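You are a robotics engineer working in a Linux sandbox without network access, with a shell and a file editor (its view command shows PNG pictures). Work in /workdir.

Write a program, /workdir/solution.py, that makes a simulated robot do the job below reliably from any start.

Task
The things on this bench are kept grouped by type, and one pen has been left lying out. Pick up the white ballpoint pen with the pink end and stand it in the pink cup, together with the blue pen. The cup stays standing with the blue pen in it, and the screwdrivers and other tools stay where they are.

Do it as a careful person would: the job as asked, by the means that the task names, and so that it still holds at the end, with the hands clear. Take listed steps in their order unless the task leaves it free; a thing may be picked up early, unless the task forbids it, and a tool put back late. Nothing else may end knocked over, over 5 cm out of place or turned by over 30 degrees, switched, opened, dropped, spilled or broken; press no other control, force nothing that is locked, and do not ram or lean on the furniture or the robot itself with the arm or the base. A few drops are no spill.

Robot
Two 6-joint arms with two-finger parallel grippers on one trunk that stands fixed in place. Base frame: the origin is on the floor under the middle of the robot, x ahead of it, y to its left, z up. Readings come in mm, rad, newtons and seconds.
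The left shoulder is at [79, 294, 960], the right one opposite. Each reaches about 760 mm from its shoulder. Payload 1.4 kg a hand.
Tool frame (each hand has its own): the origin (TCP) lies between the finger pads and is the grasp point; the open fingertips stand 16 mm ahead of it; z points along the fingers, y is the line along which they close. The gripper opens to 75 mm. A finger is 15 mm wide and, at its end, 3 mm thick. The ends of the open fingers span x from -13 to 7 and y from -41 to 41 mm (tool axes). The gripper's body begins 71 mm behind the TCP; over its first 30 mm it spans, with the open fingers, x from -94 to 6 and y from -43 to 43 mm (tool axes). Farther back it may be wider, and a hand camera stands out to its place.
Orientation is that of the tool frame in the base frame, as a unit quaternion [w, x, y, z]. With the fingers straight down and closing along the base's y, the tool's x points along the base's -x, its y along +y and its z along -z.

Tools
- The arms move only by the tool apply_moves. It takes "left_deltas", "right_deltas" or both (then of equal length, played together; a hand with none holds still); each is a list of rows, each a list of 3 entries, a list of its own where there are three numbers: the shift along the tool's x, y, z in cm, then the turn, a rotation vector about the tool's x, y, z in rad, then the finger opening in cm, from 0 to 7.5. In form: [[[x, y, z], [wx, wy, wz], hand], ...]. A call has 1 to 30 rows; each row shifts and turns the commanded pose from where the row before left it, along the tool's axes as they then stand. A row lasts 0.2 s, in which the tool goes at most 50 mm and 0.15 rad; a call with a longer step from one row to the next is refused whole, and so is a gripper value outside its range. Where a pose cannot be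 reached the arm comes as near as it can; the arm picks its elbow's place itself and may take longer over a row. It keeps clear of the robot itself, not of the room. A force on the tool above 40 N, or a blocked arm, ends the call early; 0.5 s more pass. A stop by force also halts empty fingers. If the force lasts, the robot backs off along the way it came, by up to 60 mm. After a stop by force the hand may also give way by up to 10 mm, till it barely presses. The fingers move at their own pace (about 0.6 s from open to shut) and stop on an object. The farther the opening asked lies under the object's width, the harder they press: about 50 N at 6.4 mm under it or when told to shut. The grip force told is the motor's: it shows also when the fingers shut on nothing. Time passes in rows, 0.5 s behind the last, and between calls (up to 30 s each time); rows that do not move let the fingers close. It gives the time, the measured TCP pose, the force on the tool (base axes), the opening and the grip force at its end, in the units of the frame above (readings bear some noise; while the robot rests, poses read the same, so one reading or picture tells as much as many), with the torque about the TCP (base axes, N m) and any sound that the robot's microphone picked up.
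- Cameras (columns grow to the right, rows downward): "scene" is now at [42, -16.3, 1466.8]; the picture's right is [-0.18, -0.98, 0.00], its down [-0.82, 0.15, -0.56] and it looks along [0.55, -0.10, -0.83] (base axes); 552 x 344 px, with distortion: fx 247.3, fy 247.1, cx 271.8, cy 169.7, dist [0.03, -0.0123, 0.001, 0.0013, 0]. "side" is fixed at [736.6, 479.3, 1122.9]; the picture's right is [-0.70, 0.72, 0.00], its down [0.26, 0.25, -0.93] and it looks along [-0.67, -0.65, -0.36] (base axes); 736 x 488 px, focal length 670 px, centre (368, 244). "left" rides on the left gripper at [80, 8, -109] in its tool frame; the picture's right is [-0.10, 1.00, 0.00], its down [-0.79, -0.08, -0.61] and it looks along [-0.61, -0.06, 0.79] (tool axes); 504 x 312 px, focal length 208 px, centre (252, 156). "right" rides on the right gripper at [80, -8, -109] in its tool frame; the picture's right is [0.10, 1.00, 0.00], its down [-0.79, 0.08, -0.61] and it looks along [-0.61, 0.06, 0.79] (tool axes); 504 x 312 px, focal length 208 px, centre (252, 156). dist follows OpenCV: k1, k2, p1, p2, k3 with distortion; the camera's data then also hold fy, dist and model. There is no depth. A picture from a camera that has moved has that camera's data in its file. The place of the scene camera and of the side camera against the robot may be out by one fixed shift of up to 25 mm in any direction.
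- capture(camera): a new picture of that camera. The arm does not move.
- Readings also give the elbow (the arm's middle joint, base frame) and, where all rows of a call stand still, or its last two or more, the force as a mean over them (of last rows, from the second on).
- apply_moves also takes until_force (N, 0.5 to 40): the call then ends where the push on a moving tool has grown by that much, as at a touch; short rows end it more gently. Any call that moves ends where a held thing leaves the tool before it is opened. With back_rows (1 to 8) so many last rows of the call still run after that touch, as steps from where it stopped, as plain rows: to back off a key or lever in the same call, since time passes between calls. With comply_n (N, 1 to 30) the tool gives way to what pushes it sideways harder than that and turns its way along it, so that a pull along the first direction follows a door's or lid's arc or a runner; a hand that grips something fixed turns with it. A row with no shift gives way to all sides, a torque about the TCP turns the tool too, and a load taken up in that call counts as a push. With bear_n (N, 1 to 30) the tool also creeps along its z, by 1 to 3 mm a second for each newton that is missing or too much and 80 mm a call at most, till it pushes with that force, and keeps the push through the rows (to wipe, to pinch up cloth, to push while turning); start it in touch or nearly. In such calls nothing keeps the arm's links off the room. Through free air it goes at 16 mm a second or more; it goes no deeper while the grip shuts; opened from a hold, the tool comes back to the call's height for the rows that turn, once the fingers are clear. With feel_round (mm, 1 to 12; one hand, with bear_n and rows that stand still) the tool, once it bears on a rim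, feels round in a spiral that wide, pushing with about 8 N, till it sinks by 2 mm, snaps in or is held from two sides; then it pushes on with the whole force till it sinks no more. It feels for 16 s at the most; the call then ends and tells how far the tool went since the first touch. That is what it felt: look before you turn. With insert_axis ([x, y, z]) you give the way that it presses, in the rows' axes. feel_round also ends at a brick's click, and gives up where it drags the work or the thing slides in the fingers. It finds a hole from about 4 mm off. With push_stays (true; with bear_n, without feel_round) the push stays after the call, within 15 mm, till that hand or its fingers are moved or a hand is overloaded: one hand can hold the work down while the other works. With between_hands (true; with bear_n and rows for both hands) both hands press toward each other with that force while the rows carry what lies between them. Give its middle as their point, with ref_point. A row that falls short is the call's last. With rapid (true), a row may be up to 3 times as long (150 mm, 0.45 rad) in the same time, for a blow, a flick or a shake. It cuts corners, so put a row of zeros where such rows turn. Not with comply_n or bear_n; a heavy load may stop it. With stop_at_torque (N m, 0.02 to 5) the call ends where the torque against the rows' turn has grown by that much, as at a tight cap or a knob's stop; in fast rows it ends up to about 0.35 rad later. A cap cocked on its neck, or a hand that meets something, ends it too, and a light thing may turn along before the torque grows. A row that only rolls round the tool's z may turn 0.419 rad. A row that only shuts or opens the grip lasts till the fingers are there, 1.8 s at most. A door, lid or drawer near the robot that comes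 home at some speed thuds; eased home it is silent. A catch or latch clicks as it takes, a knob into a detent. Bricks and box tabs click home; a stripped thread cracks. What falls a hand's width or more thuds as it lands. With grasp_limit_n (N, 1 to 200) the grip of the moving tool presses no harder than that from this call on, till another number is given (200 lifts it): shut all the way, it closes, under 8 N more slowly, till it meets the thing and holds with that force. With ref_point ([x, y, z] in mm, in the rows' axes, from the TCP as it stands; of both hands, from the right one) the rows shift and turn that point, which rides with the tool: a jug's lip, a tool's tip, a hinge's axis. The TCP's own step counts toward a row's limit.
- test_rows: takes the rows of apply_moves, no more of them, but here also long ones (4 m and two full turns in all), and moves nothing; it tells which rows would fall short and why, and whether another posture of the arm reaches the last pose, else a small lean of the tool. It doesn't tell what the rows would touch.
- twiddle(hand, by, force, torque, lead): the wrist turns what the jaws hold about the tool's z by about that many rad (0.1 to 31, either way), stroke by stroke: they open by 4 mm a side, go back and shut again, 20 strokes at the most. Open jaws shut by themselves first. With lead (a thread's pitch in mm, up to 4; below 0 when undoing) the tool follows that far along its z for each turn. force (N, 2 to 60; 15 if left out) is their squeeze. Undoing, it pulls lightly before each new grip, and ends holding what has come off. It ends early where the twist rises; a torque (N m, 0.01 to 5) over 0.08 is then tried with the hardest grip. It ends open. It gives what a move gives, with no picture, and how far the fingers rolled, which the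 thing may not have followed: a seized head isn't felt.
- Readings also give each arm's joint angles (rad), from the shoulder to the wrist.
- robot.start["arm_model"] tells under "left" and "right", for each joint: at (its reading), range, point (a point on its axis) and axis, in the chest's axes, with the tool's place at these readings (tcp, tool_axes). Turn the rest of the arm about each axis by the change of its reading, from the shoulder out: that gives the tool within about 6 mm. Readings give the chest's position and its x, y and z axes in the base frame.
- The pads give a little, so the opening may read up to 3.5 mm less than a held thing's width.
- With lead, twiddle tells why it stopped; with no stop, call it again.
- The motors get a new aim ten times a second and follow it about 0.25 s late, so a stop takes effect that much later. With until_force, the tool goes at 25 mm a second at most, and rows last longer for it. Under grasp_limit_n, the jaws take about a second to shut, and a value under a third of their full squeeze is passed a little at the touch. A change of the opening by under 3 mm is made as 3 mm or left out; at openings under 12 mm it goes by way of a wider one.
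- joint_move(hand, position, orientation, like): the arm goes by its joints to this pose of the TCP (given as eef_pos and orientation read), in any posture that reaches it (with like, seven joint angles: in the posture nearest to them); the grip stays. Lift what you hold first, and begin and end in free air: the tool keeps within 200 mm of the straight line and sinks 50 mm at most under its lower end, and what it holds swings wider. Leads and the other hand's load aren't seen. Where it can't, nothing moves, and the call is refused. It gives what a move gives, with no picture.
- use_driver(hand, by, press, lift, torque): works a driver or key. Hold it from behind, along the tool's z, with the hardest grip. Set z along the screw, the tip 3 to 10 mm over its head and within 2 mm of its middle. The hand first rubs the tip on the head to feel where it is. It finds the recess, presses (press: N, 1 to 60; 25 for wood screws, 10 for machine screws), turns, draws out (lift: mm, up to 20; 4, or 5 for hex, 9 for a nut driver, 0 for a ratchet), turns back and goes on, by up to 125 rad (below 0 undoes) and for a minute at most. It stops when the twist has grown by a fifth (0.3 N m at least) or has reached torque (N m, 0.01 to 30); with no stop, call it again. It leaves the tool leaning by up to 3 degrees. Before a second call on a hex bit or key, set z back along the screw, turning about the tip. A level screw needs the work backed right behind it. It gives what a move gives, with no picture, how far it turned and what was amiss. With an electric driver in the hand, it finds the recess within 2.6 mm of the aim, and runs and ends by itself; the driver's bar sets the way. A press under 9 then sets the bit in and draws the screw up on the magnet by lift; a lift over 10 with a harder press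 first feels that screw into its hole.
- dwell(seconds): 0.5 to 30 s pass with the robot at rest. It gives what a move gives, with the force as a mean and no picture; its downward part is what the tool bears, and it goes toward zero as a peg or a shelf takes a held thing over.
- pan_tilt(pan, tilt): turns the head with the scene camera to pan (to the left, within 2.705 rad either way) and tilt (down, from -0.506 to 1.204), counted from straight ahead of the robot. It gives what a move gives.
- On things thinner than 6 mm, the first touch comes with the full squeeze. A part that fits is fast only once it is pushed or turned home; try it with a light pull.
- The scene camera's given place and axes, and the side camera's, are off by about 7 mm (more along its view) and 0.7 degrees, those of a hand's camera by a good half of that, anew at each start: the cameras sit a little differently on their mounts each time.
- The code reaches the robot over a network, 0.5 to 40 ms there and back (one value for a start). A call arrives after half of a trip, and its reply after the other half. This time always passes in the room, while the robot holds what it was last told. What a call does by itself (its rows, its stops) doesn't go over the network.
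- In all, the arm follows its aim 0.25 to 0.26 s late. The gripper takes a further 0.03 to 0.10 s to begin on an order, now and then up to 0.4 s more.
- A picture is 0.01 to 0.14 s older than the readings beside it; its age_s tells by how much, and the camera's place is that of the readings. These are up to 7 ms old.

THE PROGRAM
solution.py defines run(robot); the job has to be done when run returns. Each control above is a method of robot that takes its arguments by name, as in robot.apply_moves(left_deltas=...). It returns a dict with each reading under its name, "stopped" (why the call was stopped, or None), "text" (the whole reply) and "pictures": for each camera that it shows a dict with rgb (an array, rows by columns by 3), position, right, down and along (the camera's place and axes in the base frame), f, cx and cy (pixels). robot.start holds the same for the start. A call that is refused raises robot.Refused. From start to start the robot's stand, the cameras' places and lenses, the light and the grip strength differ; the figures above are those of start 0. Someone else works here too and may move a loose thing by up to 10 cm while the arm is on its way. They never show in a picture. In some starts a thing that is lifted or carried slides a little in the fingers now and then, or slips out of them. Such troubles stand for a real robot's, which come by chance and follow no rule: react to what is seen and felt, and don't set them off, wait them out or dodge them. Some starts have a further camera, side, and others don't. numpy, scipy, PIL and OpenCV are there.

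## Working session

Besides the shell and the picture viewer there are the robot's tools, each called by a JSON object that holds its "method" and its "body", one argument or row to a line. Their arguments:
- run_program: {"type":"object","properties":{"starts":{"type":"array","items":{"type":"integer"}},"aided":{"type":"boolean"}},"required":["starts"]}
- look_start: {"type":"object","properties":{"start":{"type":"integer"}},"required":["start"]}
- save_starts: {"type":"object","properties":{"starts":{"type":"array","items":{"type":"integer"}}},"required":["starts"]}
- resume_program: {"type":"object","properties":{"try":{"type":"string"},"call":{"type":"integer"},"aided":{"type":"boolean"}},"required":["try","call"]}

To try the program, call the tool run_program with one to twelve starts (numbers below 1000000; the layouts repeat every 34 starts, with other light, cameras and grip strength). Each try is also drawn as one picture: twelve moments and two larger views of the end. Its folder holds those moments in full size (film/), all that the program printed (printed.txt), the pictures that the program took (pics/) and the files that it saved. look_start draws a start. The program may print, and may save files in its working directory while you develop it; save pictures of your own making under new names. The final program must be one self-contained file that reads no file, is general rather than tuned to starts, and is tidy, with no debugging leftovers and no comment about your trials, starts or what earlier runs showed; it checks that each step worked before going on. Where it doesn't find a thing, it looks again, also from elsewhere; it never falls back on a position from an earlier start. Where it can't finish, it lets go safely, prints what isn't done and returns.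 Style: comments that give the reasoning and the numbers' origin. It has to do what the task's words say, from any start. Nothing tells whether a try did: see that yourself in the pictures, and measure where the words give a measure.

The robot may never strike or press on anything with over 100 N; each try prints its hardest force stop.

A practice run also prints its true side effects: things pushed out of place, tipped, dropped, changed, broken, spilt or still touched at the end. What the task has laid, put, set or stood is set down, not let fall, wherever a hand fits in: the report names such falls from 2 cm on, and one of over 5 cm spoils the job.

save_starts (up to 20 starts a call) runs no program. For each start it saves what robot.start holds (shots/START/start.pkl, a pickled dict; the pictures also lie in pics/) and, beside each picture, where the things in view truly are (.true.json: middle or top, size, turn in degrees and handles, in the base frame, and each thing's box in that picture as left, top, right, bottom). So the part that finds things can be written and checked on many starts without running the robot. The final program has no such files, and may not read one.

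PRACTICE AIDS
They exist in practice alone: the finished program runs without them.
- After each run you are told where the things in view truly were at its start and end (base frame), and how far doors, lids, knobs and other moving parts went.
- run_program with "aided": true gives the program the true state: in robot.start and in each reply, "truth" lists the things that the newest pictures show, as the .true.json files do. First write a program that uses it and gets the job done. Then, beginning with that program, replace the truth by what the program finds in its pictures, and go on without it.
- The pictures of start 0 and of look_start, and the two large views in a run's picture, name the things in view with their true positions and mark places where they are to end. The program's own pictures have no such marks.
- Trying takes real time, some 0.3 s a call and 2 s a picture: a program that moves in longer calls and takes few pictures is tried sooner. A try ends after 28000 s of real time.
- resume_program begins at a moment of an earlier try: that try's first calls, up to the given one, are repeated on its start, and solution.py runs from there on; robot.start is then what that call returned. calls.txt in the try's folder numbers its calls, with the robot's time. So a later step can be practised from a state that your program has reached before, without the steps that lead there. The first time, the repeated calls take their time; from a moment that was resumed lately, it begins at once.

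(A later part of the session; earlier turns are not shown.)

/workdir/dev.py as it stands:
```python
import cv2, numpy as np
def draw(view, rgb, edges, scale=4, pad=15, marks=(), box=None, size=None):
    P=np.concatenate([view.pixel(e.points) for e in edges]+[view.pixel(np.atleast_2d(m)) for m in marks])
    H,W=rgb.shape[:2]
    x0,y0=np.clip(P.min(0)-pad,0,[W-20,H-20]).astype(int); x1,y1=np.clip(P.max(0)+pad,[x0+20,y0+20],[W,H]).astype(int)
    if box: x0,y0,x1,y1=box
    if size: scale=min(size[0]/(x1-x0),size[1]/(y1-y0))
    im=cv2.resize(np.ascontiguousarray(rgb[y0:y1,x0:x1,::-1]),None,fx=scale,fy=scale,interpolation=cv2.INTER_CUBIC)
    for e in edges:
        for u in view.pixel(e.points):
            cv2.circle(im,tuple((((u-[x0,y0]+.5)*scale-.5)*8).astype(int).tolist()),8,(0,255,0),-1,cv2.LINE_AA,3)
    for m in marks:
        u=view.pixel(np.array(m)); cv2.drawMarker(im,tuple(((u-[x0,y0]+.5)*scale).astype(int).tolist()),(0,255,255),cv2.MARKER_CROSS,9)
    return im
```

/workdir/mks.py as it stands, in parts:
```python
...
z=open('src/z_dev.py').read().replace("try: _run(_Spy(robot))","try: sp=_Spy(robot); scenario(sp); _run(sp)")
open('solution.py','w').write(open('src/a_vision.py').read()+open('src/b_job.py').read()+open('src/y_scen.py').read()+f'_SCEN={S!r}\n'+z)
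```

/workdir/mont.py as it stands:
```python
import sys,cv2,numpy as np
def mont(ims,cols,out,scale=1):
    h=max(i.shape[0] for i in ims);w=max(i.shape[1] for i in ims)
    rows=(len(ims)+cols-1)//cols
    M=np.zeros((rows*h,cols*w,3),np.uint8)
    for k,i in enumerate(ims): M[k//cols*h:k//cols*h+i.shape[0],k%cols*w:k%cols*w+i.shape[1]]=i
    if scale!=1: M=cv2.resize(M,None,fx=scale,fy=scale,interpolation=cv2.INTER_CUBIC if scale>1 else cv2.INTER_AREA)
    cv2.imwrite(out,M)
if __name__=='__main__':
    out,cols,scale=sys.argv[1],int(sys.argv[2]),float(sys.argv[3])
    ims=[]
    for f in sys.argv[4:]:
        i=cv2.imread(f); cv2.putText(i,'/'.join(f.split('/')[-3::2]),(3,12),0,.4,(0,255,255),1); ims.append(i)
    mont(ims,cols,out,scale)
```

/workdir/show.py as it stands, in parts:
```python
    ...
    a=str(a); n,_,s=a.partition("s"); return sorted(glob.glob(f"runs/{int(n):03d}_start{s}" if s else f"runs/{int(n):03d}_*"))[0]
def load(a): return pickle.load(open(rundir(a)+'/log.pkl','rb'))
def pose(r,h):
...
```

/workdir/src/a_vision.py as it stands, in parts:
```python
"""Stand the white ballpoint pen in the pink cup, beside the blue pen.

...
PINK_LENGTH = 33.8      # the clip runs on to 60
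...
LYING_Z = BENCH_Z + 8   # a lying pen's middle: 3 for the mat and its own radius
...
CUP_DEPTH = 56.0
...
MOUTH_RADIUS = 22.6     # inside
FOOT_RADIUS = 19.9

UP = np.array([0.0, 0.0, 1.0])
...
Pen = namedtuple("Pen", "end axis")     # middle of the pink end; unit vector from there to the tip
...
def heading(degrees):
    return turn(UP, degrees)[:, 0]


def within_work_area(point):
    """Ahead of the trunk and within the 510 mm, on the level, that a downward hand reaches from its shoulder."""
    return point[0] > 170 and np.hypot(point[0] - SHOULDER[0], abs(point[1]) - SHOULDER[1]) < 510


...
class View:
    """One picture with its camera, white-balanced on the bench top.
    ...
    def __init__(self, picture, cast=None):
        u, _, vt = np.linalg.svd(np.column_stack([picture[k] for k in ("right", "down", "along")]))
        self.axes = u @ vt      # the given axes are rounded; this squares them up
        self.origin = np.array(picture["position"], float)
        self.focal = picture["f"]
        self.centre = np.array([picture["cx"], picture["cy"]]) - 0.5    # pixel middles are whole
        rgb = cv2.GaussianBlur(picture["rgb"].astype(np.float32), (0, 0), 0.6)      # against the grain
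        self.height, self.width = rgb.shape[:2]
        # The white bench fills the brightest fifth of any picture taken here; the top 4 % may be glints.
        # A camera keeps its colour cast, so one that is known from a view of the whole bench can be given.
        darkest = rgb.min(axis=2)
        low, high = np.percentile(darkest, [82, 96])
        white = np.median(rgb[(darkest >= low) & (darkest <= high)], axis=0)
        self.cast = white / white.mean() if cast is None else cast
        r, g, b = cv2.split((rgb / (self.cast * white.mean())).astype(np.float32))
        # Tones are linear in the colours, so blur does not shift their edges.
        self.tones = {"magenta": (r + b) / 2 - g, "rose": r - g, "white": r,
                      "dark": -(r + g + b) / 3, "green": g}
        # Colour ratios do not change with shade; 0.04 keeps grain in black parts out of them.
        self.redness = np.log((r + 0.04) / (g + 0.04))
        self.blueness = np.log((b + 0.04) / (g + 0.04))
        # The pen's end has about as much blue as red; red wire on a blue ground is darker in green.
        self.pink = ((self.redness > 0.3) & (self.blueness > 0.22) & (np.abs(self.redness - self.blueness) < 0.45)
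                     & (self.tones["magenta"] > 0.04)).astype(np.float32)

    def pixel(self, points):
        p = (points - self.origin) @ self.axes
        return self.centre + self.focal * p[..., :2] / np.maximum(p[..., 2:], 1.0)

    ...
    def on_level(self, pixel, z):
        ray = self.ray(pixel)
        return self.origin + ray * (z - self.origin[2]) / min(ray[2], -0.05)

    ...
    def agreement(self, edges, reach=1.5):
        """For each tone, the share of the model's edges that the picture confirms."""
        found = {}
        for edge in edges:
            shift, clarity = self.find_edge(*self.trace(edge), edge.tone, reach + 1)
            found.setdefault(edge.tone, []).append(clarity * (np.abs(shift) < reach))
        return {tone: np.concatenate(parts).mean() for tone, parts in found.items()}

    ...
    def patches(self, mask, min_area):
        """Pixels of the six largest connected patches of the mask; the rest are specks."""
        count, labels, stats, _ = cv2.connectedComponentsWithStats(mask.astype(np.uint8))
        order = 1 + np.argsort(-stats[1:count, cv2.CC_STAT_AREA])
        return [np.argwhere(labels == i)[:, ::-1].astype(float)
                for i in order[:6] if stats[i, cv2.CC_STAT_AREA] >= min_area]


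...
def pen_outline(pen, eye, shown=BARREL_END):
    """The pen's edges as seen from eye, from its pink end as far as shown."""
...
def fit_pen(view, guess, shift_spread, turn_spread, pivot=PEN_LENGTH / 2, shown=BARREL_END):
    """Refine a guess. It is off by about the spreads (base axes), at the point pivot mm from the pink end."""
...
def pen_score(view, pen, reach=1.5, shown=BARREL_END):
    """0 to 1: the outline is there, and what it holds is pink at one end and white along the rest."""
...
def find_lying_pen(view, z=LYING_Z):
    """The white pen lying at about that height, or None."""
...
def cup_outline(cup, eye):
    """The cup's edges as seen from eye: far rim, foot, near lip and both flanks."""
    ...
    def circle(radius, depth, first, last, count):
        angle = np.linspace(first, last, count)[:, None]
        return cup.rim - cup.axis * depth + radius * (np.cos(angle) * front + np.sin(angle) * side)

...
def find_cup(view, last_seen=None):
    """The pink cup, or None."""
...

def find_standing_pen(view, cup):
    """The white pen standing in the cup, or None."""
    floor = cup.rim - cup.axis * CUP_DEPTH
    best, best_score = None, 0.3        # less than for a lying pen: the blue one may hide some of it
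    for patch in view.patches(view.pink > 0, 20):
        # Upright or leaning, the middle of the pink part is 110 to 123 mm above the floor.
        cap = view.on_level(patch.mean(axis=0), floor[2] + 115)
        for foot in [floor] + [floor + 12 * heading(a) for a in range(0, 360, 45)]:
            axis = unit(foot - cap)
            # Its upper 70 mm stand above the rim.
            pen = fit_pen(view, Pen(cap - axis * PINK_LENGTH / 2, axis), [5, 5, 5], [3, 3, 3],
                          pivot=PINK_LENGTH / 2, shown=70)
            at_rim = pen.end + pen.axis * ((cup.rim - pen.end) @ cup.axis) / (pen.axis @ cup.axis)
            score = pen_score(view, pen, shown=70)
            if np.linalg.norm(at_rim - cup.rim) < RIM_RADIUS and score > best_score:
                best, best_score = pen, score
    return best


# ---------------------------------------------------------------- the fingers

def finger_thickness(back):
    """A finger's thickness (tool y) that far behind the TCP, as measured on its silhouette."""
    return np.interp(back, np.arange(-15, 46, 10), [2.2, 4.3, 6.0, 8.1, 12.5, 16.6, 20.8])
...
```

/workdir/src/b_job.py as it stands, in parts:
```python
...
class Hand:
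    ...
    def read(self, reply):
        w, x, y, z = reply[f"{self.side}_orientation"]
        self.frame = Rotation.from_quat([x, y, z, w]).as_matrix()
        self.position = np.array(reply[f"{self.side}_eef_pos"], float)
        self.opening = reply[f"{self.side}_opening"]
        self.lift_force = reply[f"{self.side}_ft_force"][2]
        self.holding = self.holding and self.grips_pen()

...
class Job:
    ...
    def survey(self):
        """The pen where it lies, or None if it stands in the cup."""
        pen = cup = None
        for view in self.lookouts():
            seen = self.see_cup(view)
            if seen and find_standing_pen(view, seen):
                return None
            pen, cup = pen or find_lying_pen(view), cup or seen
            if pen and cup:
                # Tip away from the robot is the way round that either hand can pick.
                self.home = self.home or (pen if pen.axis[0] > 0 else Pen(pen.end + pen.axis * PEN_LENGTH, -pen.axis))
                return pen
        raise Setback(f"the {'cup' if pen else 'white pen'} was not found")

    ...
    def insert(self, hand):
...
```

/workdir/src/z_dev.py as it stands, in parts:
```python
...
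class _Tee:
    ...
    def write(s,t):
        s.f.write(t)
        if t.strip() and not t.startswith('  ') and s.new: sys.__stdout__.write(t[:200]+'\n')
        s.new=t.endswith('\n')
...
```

```bash
cd /workdir; ls runs/021_start26421/pics/*.png | xargs -n1 basename | head -12 | tr '\n' ' '; echo; python3 - <<'E'
import sys,glob,json,cv2,numpy as np
sys.path.insert(0,'src')
from a_vision import *
fs=[f for f in sorted(glob.glob('runs/021_start26421/pics/*_right.png'))][:6]
ims=[]; cast=None
for f in fs:
    j=json.load(open(f[:-4]+'.json')); im=cv2.imread(f)
    if f==fs[0]: print(j.keys())
    pic=dict(j,rgb=im[...,::-1]); v=View(pic,cast); cast=v.cast
    p=find_lying_pen(v); print(f[-13:],np.round(j['position']),None if p is None else (np.round(p.end+70*p.axis),np.round(p.axis,2),round(pen_score(v,p),2)))
    cv2.putText(im,f[-13:],(4,18),0,.6,(0,255,255),2); ims.append(im)
cv2.imwrite('v/a.png',np.vstack([np.hstack(ims[:3]),np.hstack(ims[3:])]))
E
```

```text
000_left.png 000_right.png 000_scene.png 000_side.png 007_right.png 009_right.png 011_right.png 027_right.png 029_left.png 031_left.png 035_left.png 036_right.png 
dict_keys(['position', 'right', 'down', 'along', 'f', 'cx', 'cy', 'age_s'])
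000_right.png [ 190.  -48. 1064.] (array([343.,  35., 783.]), array([ 0.99, -0.04,  0.1 ]), np.float32(1.0))
007_right.png [ 226.   23. 1010.] (array([335.,  31., 778.]), array([ 1.  , -0.03,  0.07]), np.float32(1.0))
009_right.png [229.  24. 944.] (array([334.,  24., 778.]), array([ 1.  , -0.03,  0.06]), np.float32(1.0))
011_right.png [233.  13. 915.] (array([333.,  21., 774.]), array([ 1.  , -0.03,  0.01]), np.float32(0.9))
027_right.png [ 341.   -7. 1028.] None
036_right.png [ 342.   -7. 1027.] Nonexargs: basename: terminated by signal 13
```

View /workdir/v/a.png

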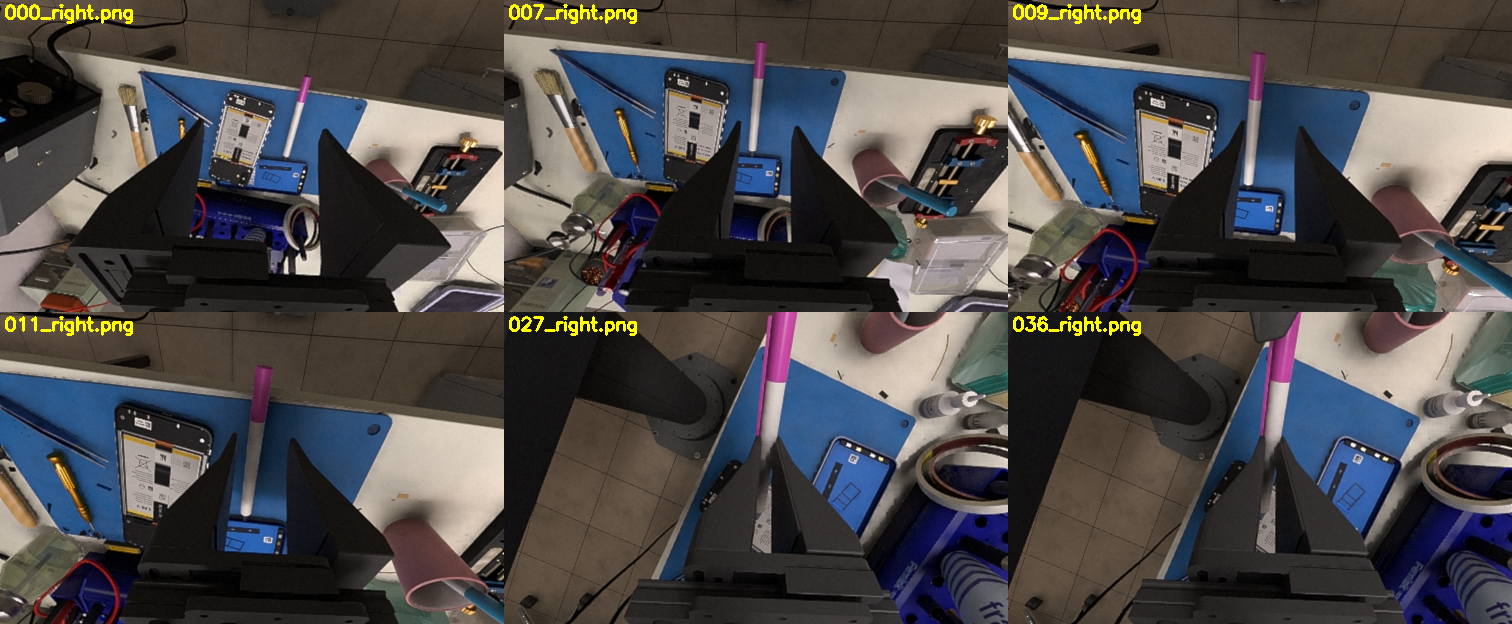

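```bash
cd /workdir; awk '{printf "%s:%s:%s ", $1,$2,substr($4,1,4)}' runs/021_start26421/calls.txt; echo; ls runs/021_start26421/pics/ | grep png | tr '\n' ' '; echo; cat runs/021_start26421/printed.txt
```

```text
1:3.0:appl 2:3.9:appl 3:3.9:test 4:3.9:test 5:7.2:appl 6:7.2:capt 7:9.3:appl 8:9.3:capt 9:11.0:appl 10:11.0:capt 11:12.7:appl 12:13.4:appl 13:14.1:appl 14:14.8:appl 15:15.5:appl 16:16.2:appl 17:16.9:appl 18:17.6:appl 19:19.8:appl 20:21.1:appl 21:23.0:appl 22:25.8:appl 23:25.8:capt 24:28.5:appl 25:28.5:capt 26:29.7:appl 27:29.7:capt 28:30.7:appl 29:31.5:appl 30:31.5:capt 31:31.6:capt 32:32.6:appl 33:32.6:capt 34:32.7:capt 35:35.5:appl 36:36.6:appl 37:37.9:appl 38:41.0:appl 39:41.0:test 40:44.1:appl 41:44.1:capt 42:45.6:appl 43:45.6:test 44:47.0:appl 45:47.0:capt 46:47.1:test 47:48.2:appl 48:50.4:appl 49:50.4:capt 50:51.9:appl 51:51.9:capt 52:53.3:appl 53:54.2:appl 54:54.2:capt 55:55.8:appl 56:55.8:capt 57:57.2:appl 58:57.2:capt 59:58.5:appl 60:60.0:appl 61:61.8:appl 62:61.8:capt 63:63.2:capt 64:65.0:pan_ 65:65.1:capt 66:66.3:test 67:66.3:test 68:66.3:test 69:69.0:appl 70:69.8:appl 71:69.8:capt 72:70.7:appl 73:72.0:appl 74:74.5:appl 75:74.6:capt 76:75.8:capt 77:76.3:capt 
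000_left.png 000_right.png 000_scene.png 000_side.png 007_right.png 009_right.png 011_right.png 027_right.png 029_left.png 031_left.png 035_left.png 036_right.png 038_left.png 039_right.png 048_left.png 052_left.png 057_left.png 059_left.png 062_left.png 065_left.png 067_left.png 072_right.png 073_left.png 075_scene.png 081_left.png 086_right.png 087_left.png 089_right.png 
Setback: the pen is not where it was.
Done: the white pen stands in the cup with the blue pen.
```

View /workdir/runs/021_start26421/film.png

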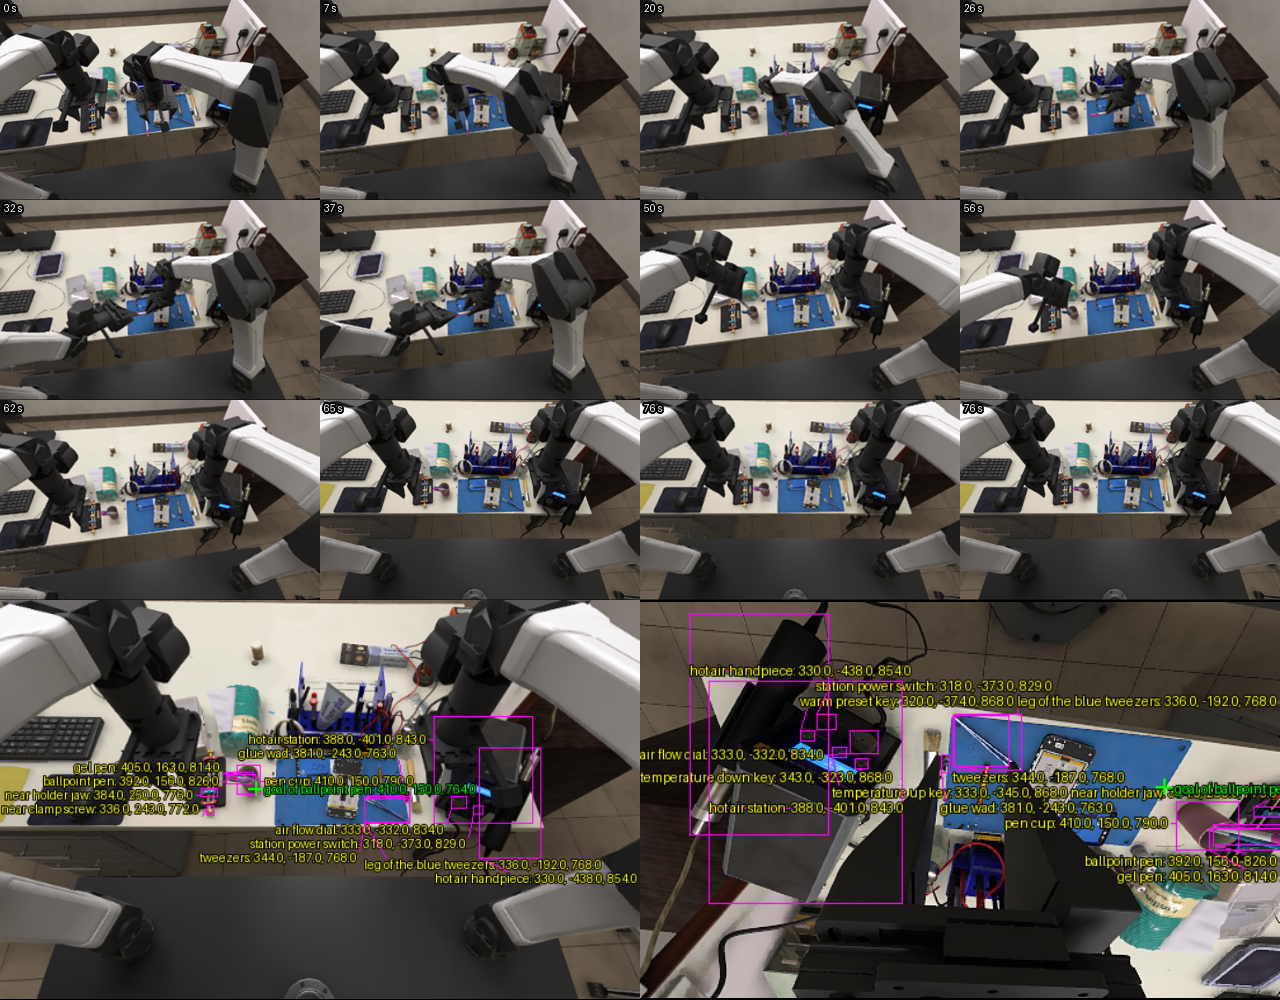

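```bash
cd /workdir; cat > t22.py <<'E'
import sys,glob,json,cv2,numpy as np
sys.path.insert(0,'src')
from a_vision import *
d='runs/021_start26421/pics/'
def V(n,cast=None):
    j=json.load(open(d+n+'.json')); im=cv2.imread(d+n+'.png'); return View(dict(j,rgb=im[...,::-1]),cast),im
casts={k:V('000_'+k)[0].cast for k in('left','right')}
ims=[]
for n in '072_right 073_left 075_scene 081_left 086_right 087_left'.split():
    v,im=V(n,casts.get(n[4:])); c=find_cup(v); s=c and find_standing_pen(v,c); p=find_lying_pen(v)
    print(n,'cup',c and np.round(c.rim),'standing',s and (np.round(s.end),round(float(pen_score(v,s,shown=70)),2)),'lying',p and (np.round(p.end),np.round(p.axis,2),round(float(pen_score(v,p)),2)))
    im=cv2.resize(im[:312,:504],None,fx=1.25,fy=1.25)
    for E,col in ((c and cup_outline(c,v.origin),(0,255,0)),(p and pen_outline(p,v.origin),(0,0,255))):
        for e in E or []:
            for q in v.pixel(e.points): cv2.circle(im,tuple(((q+.5)*1.25).astype(int)),0,col,1)
    cv2.putText(im,n,(4,18),0,.6,(0,255,255),2); ims.append(im)
cv2.imwrite('v/a.png',np.vstack([np.hstack(ims[:3]),np.hstack(ims[3:])]))
E
python3 t22.py
```

```text
072_right cup [430. 187. 855.] standing None lying None
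073_left cup None standing None lying None
075_scene cup [417. 168. 826.] standing None lying (array([436., 211., 767.]), array([0.38, 0.92, 0.02]), 0.59)
081_left cup [445. 188. 817.] standing None lying None
086_right cup [429. 185. 856.] standing None lying None
087_left cup [421. 145. 823.] standing (array([363., 176., 896.]), 0.32) lying None
```

View /workdir/v/a.png

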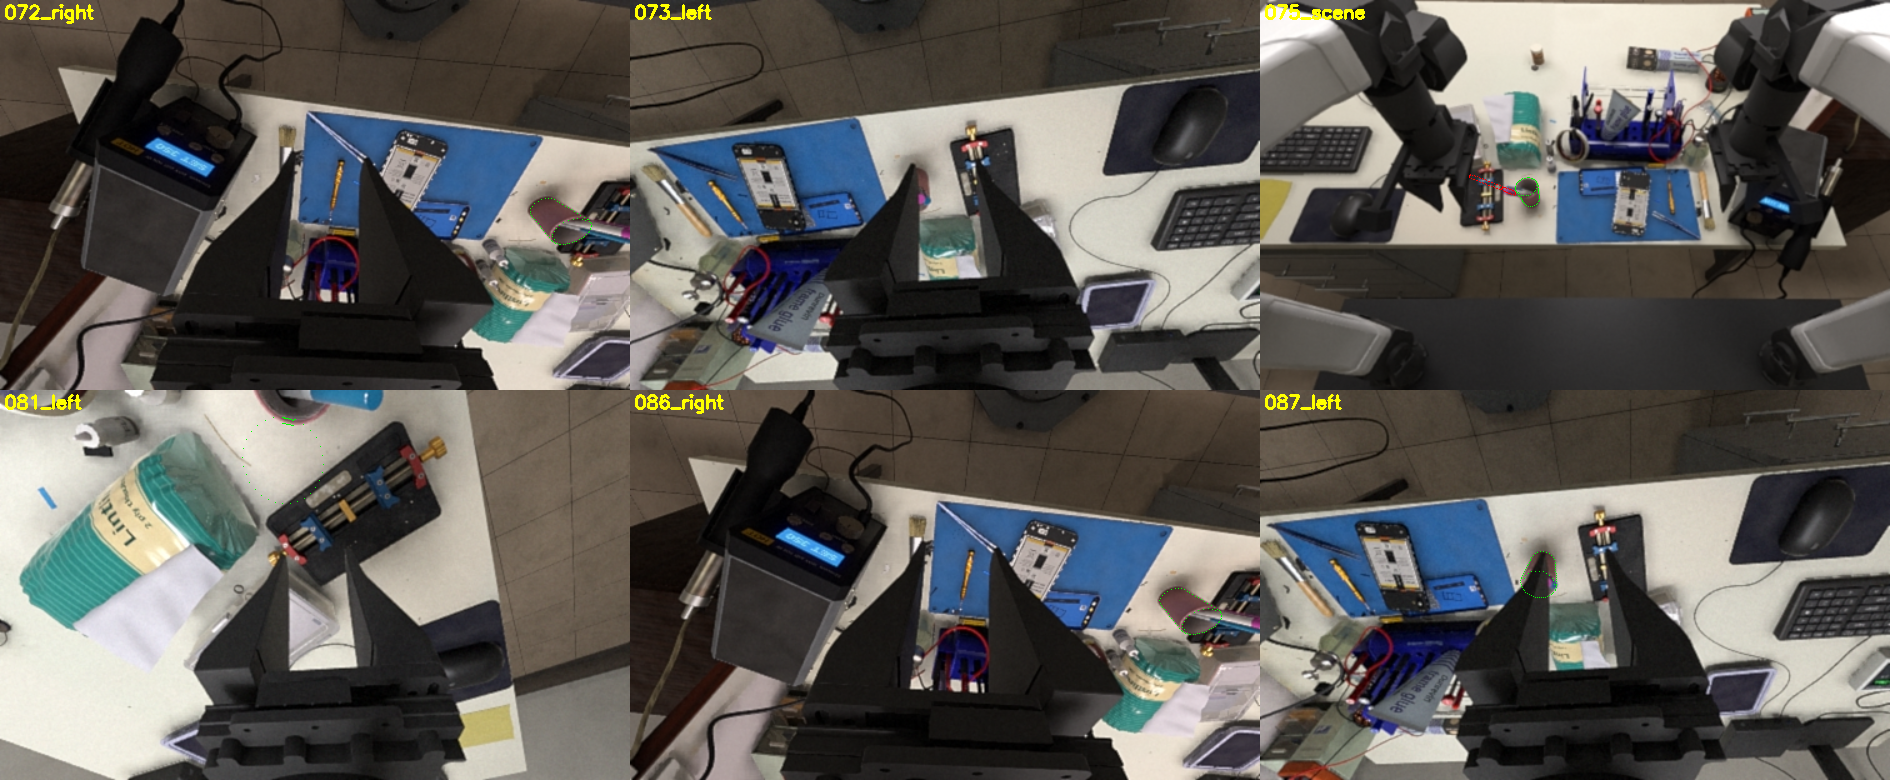

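```bash
cd /workdir; for d in runs/02[01]_*; do echo "${d:14} $(ls $d/pics | grep png | grep -v '^000' | sed 's/.*_\(.\).*/\1/' | tr -d '\n') $(grep -c pan_ $d/calls.txt)"; done | column -c 160
python3 - <<'E'
p='src/a_vision.py'; s=open(p).read()
old='''

# ---------------------------------------------------------------- the fingers
'''
new='''

def in_line_with_cup(view, pen, cup):
    """Whether a pen that seems to lie may really stand in the cup, its pink part being seen above the mouth."""
    cap = view.on_level(view.pixel(pen.end + pen.axis * PINK_LENGTH / 2), cup.rim[2] - CUP_DEPTH + CAP_HEIGHT)
    # Leaning takes it up to 45 mm off the cup's axis; two cameras may disagree by some 35 more.
    return np.linalg.norm((cap - cup.rim)[:2]) < 80
'''+old
assert s.count(old)==1; s=s.replace(old,new)
old='''        # Upright or leaning, the middle of the pink part is 110 to 123 mm above the floor.
        cap = view.on_level(patch.mean(axis=0), floor[2] + 115)
'''
new='''        cap = view.on_level(patch.mean(axis=0), floor[2] + CAP_HEIGHT)
'''
assert old in s; s=s.replace(old,new)
old='''FOOT_RADIUS = 19.9
'''
new=old+'''CAP_HEIGHT = 115.0      # the standing pen's pink part above the cup's floor: 123 upright, 110 leaning
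'''
s=s.replace(old,new)
open(p,'w').write(s)
p='src/b_job.py'; s=open(p).read()
old='''            pen, cup = pen or find_lying_pen(view), cup or seen
            if pen and cup:
'''
new='''            lying = None if pen else find_lying_pen(view)
            if lying and not (self.cup and in_line_with_cup(view, lying, self.cup)):
                pen = lying
            cup = cup or seen
            if pen and cup:
'''
assert old in s; s=s.replace(old,new)
open(p,'w').write(s)
E
cat > t23.py <<'E'
import sys,glob,json,cv2,numpy as np
sys.path.insert(0,'src')
from a_vision import *
def V(f,cast=None):
    j=json.load(open(f[:-4]+'.json')); im=cv2.imread(f); return View(dict(j,rgb=im[...,::-1]),cast)
def dist(view,pen,cup):
    cap = view.on_level(view.pixel(pen.end + pen.axis * PINK_LENGTH / 2), cup.rim[2] - CUP_DEPTH + CAP_HEIGHT); return np.linalg.norm((cap - cup.rim)[:2])
D=[]
for d in sorted(glob.glob('runs/02[01]_*')):
    casts={}; cup=None
    for k in('right','left','scene'):
        v=V(f'{d}/pics/000_{k}.png'); casts[k]=v.cast; cup=find_cup(v) or cup; p=find_lying_pen(v)
        if p and cup: D.append(dist(v,p,cup))
    fs=sorted(glob.glob(d+'/pics/*.png')); ll=[i for i,f in enumerate(fs) if f.endswith('right.png')]
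    # pictures after the pen was let go: from the first right picture after the longest run of left ones
    g=max(range(1,len(ll)),key=lambda i:(ll[i]-ll[i-1]>=6,i))
    for f in fs[ll[g]:]:
        k=f.split('_')[-1][:-4]; v=V(f,casts[k] if k!='scene' else None); c=find_cup(v); cup=c or cup; s=c and find_standing_pen(v,c); p=find_lying_pen(v)
        if not s or p: print(d[14:],f[-13:],'cup',bool(c),'standing',bool(s),'lying',p and round(dist(v,p,cup)))
print('true lying pens, least distance',min(D).round())
E
python3 t23.py
```

```text
1204 068_right.png cup True standing True lying 41
1204 069_right.png cup True standing True lying 290
202 074_right.png cup True standing True lying 46
202 075_right.png cup True standing True lying 45
203 070_right.png cup True standing True lying 43
203 071_right.png cup True standing True lying 43
2305 077_right.png cup True standing True lying 42
3406 078_right.png cup True standing True lying 47
3406 079_right.png cup True standing True lying 47
4507 079_right.png cup True standing True lying 44
7810 085_right.png cup True standing True lying 43
7810 086_right.png cup True standing True lying 43
8911 073_right.png cup True standing True lying 49
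8911 /075_left.png cup True standing False lying None
8911 077_scene.png cup True standing True lying 47
8911 /083_left.png cup False standing False lying None
26418 067_right.png cup True standing True lying 43
26418 068_right.png cup True standing True lying 43
26421 072_right.png cup True standing False lying None
26421 /073_left.png cup False standing False lying None
26421 075_scene.png cup True standing False lying 49
26421 /081_left.png cup True standing False lying None
26421 086_right.png cup True standing False lying None
26421 089_right.png cup True standing False lying None
306008 114_right.png cup True standing True lying 45
306008 115_right.png cup True standing True lying 45
306010 084_scene.png cup True standing True lying 48
306010 086_right.png cup False standing False lying None
306010 /090_left.png cup True standing False lying None
51001 088_right.png cup True standing True lying 44
51001 089_right.png cup True standing True lying 44
51004 073_right.png cup True standing True lying 50
51004 074_right.png cup True standing True lying 50
777777 073_right.png cup True standing True lying 291
999983 079_right.png cup True standing True lying 42
999983 080_right.png cup True standing True lying 42
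999983 /081_left.png cup True standing False lying None
true lying pens, least distance 119.0bash: column: command not found
```

```bash
cd /workdir; cat > t24.py <<'E'
import sys,glob,json,cv2,numpy as np
sys.path.insert(0,'src')
from a_vision import *
def V(f,cast=None):
    j=json.load(open(f[:-4]+'.json')); im=cv2.imread(f); return View(dict(j,rgb=im[...,::-1]),cast),im
ims=[]
for d,n in(('020_start1204','069'),('021_start777777','073')):
    v,im=V(f'runs/{d}/pics/{n}_right.png',V(f'runs/{d}/pics/000_right.png')[0].cast); p=find_lying_pen(v)
    print(np.round(p.end),np.round(p.axis,2),pen_score(v,p),v.agreement(pen_outline(p,v.origin)))
    c=v.pixel(p.end+p.axis*60).astype(int); x0,y0=np.clip(c-[70,60],0,[504-140,312-120])
    for k in range(2):
        o=cv2.resize(im[y0:y0+120,x0:x0+140],None,fx=3,fy=3,interpolation=cv2.INTER_CUBIC)
        for e in pen_outline(p,v.origin)*k:
            for q in v.pixel(e.points): cv2.circle(o,tuple(((q-[x0,y0]+.5)*3).astype(int)),1,(0,255,0),-1)
        ims.append(o)
cv2.imwrite('v/a.png',np.hstack(ims))
S=[]
for n in range(40):
    for k in('right','left','scene'):
        v,_=V(f'shots/{n}/pics/000_{k}.png'); p=find_lying_pen(v)
        if p: S.append((k,round(float(pen_score(v,p)),2)))
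for k in('right','left','scene'): print(k,sorted(s for a,s in S if a==k)[:8])
E
python3 t24.py
```

```text
[ 480. -179.  772.] [1.   0.05 0.08] 0.5426225832530431 {'magenta': np.float32(0.7673013), 'white': np.float32(0.7500672)}
[ 490. -176.  772.] [0.99 0.04 0.1 ] 0.4520819187164307 {'magenta': np.float32(0.6939654), 'white': np.float32(0.7722964)}
right [0.56, 0.56, 0.56, 0.68, 0.74, 0.76, 0.76, 0.79]
left [0.5, 0.53, 0.74, 0.79, 0.79, 0.79, 1.0, 1.0]
scene [1.0, 1.0, 1.0, 1.0, 1.0, 1.0, 1.0, 1.0]
```

View /workdir/v/a.png

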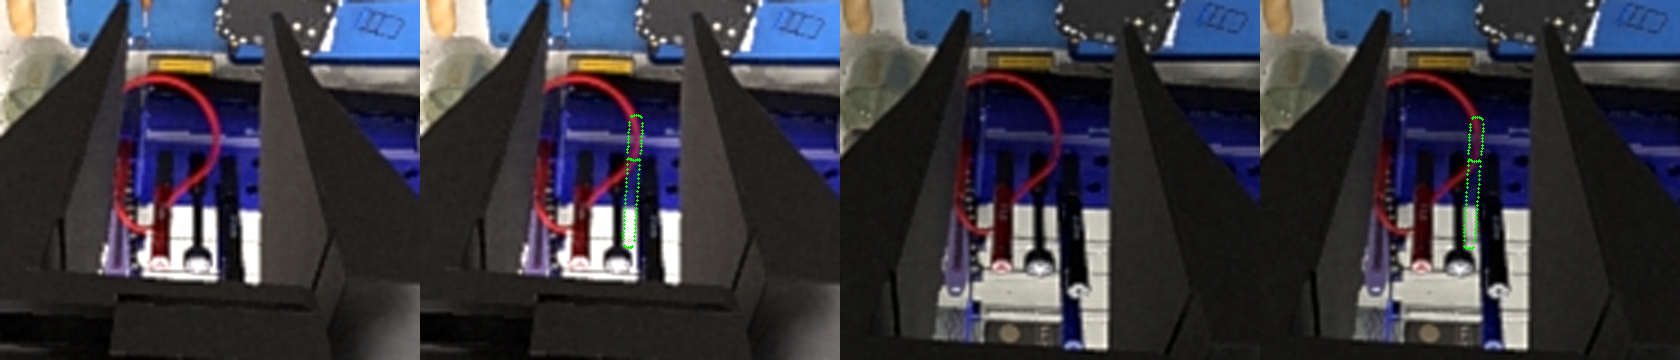

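```bash
cd /workdir; cat > t25.py <<'E'
import sys; sys.path.insert(0,'src')
from show import *
import os,json
for d in sorted(glob.glob('runs/01[478]_*')):
    L=pickle.load(open(d+'/log.pkl','rb')); out=[]
    for i,c in enumerate(L):
        t=c['truth'].get('ballpoint pen')
        if not t or t['tilt']<80 or t['centre'][2]>780 or c['pic']['position'][2]<1040: continue
        v=View(c['pic'],c.get('cast')); p=find_lying_pen(v)
        out.append(f"{c['cam'][0]}{[int(x) for x in t['centre'][:2]]}:{p and round(float(pen_score(v,p)),2)}")
    print(d[5:],*out)
# false sightings: every far picture in which the pen does not lie
F=[]
for d in sorted(glob.glob('runs/01[3-9]_*')+glob.glob('runs/02[01]_*')):
    for f in sorted(glob.glob(d+'/pics/*.png')):
        if 'side' in f: continue
        j=json.load(open(f[:-4]+'.json'))
        if j['position'][2]<1060: continue
        v=View(dict(j,rgb=cv2.imread(f)[...,::-1]))
        for patch in v.patches(v.pink>0,8):
            m=v.on_level(patch.mean(axis=0),LYING_Z)
            if m[0]<430 or m[1]>0: continue
            G=[Pen(m-heading(a)*PINK_LENGTH/2,heading(a)) for a in range(0,360,4)]; G.sort(key=lambda g:-pen_score(v,g,reach=3))
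            for g in G[:3]:
                p=fit_pen(v,g,[15,15,10],[3,3,8]); F.append((round(float(pen_score(v,p)),2),bool(within_work_area(p.end+70*p.axis)),f[5:]))
print(len(F),*sorted(F)[::-1][:8],sep='\n')
E
time python3 t25.py
```

```text
014_start26 r[302, 28]:None l[302, 28]:1.0 s[302, 28]:0.88 r[302, 28]:None l[302, 28]:1.0 r[302, 28]:0.47
014_start27 r[295, -2]:0.95 l[295, -2]:1.0 s[295, -2]:1.0
014_start28 r[297, -7]:1.0 l[297, -7]:0.97 s[297, -7]:0.95 r[296, -5]:1.0 r[295, -9]:0.98 r[295, -12]:0.99 r[296, -11]:0.98 r[296, -3]:1.0 r[296, -5]:1.0 r[296, 13]:1.0 r[294, 2]:0.93 r[297, -11]:1.0
014_start29 l[301, -57]:0.65 r[301, -57]:1.0 l[301, -57]:1.0 s[301, -57]:1.0
014_start30 r[299, -40]:0.98
014_start31 r[184, 130]:None l[184, 130]:None s[184, 130]:None r[184, 130]:None l[184, 130]:None s[184, 130]:None r[184, 130]:None l[184, 130]:None r[184, 130]:None l[184, 130]:None r[184, 130]:None l[184, 130]:None r[184, 130]:None l[184, 130]:None s[184, 130]:None r[184, 130]:None l[184, 130]:None r[184, 130]:None l[184, 130]:None r[184, 130]:None l[184, 130]:None r[184, 130]:None l[184, 130]:None s[184, 130]:0.46 r[184, 130]:None l[184, 130]:None s[184, 130]:None r[184, 130]:None l[184, 130]:None r[184, 130]:None l[184, 130]:None r[184, 130]:None l[184, 130]:None r[184, 130]:None l[184, 130]:None s[184, 130]:None r[184, 130]:None l[184, 130]:None r[184, 130]:None l[184, 130]:None r[184, 130]:None l[184, 130]:None r[184, 130]:None l[184, 130]:None s[184, 130]:None r[184, 130]:None l[184, 130]:None r[184, 130]:None l[184, 130]:None l[184, 130]:None r[184, 130]:None l[184, 130]:None s[184, 130]:None r[184, 130]:None l[184, 130]:None s[184, 130]:None
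017_start0
017_start1 r[351, -107]:1.0 l[351, -107]:1.0 s[351, -107]:1.0 r[337, -31]:0.98 l[337, -31]:1.0 s[337, -31]:0.99 r[337, -31]:0.98
017_start2 r[301, -57]:1.0 l[301, -57]:1.0 s[301, -57]:1.0 l[301, -57]:0.65 r[301, -57]:1.0 l[301, -57]:1.0 s[301, -57]:1.0
017_start3 r[351, -7]:1.0 l[351, -7]:1.0 s[351, -7]:1.0 r[407, 76]:0.98 r[360, 41]:1.0 r[360, 41]:1.0 r[360, 41]:1.0 r[360, 41]:1.0 r[360, 41]:1.0
018_start0 r[337, 30]:1.0 l[337, 30]:0.97 s[337, 30]:0.96
018_start3 r[351, -7]:1.0 l[351, -7]:1.0 s[351, -7]:1.0 r[343, 63]:1.0 l[343, 63]:1.0 s[343, 63]:1.0 r[343, 63]:0.99
018_start4 r[351, -107]:1.0 l[351, -107]:1.0 s[351, -107]:1.0 r[387, -27]:1.0 l[387, -27]:0.99 s[387, -27]:1.0 r[387, -27]:1.0
018_start5 r[301, -57]:1.0 l[301, -57]:1.0 s[301, -57]:1.0 r[332, 12]:0.91 l[332, 12]:1.0 s[332, 12]:0.97 r[332, 12]:0.93
5793
(0.67, False, '015_start106/pics/054_left.png')
(0.67, False, '015_start106/pics/054_left.png')
(0.67, False, '014_start31/pics/216_scene.png')
(0.67, False, '014_start31/pics/216_scene.png')
(0.66, True, '021_start777777/pics/053_left.png')
(0.65, False, '017_start1/pics/005_right.png')
(0.64, True, '021_start777777/pics/053_left.png')
(0.64, True, '021_start777777/pics/053_left.png')
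real	5m9.933s
user	5m8.505s
sys	0m0.514s
```

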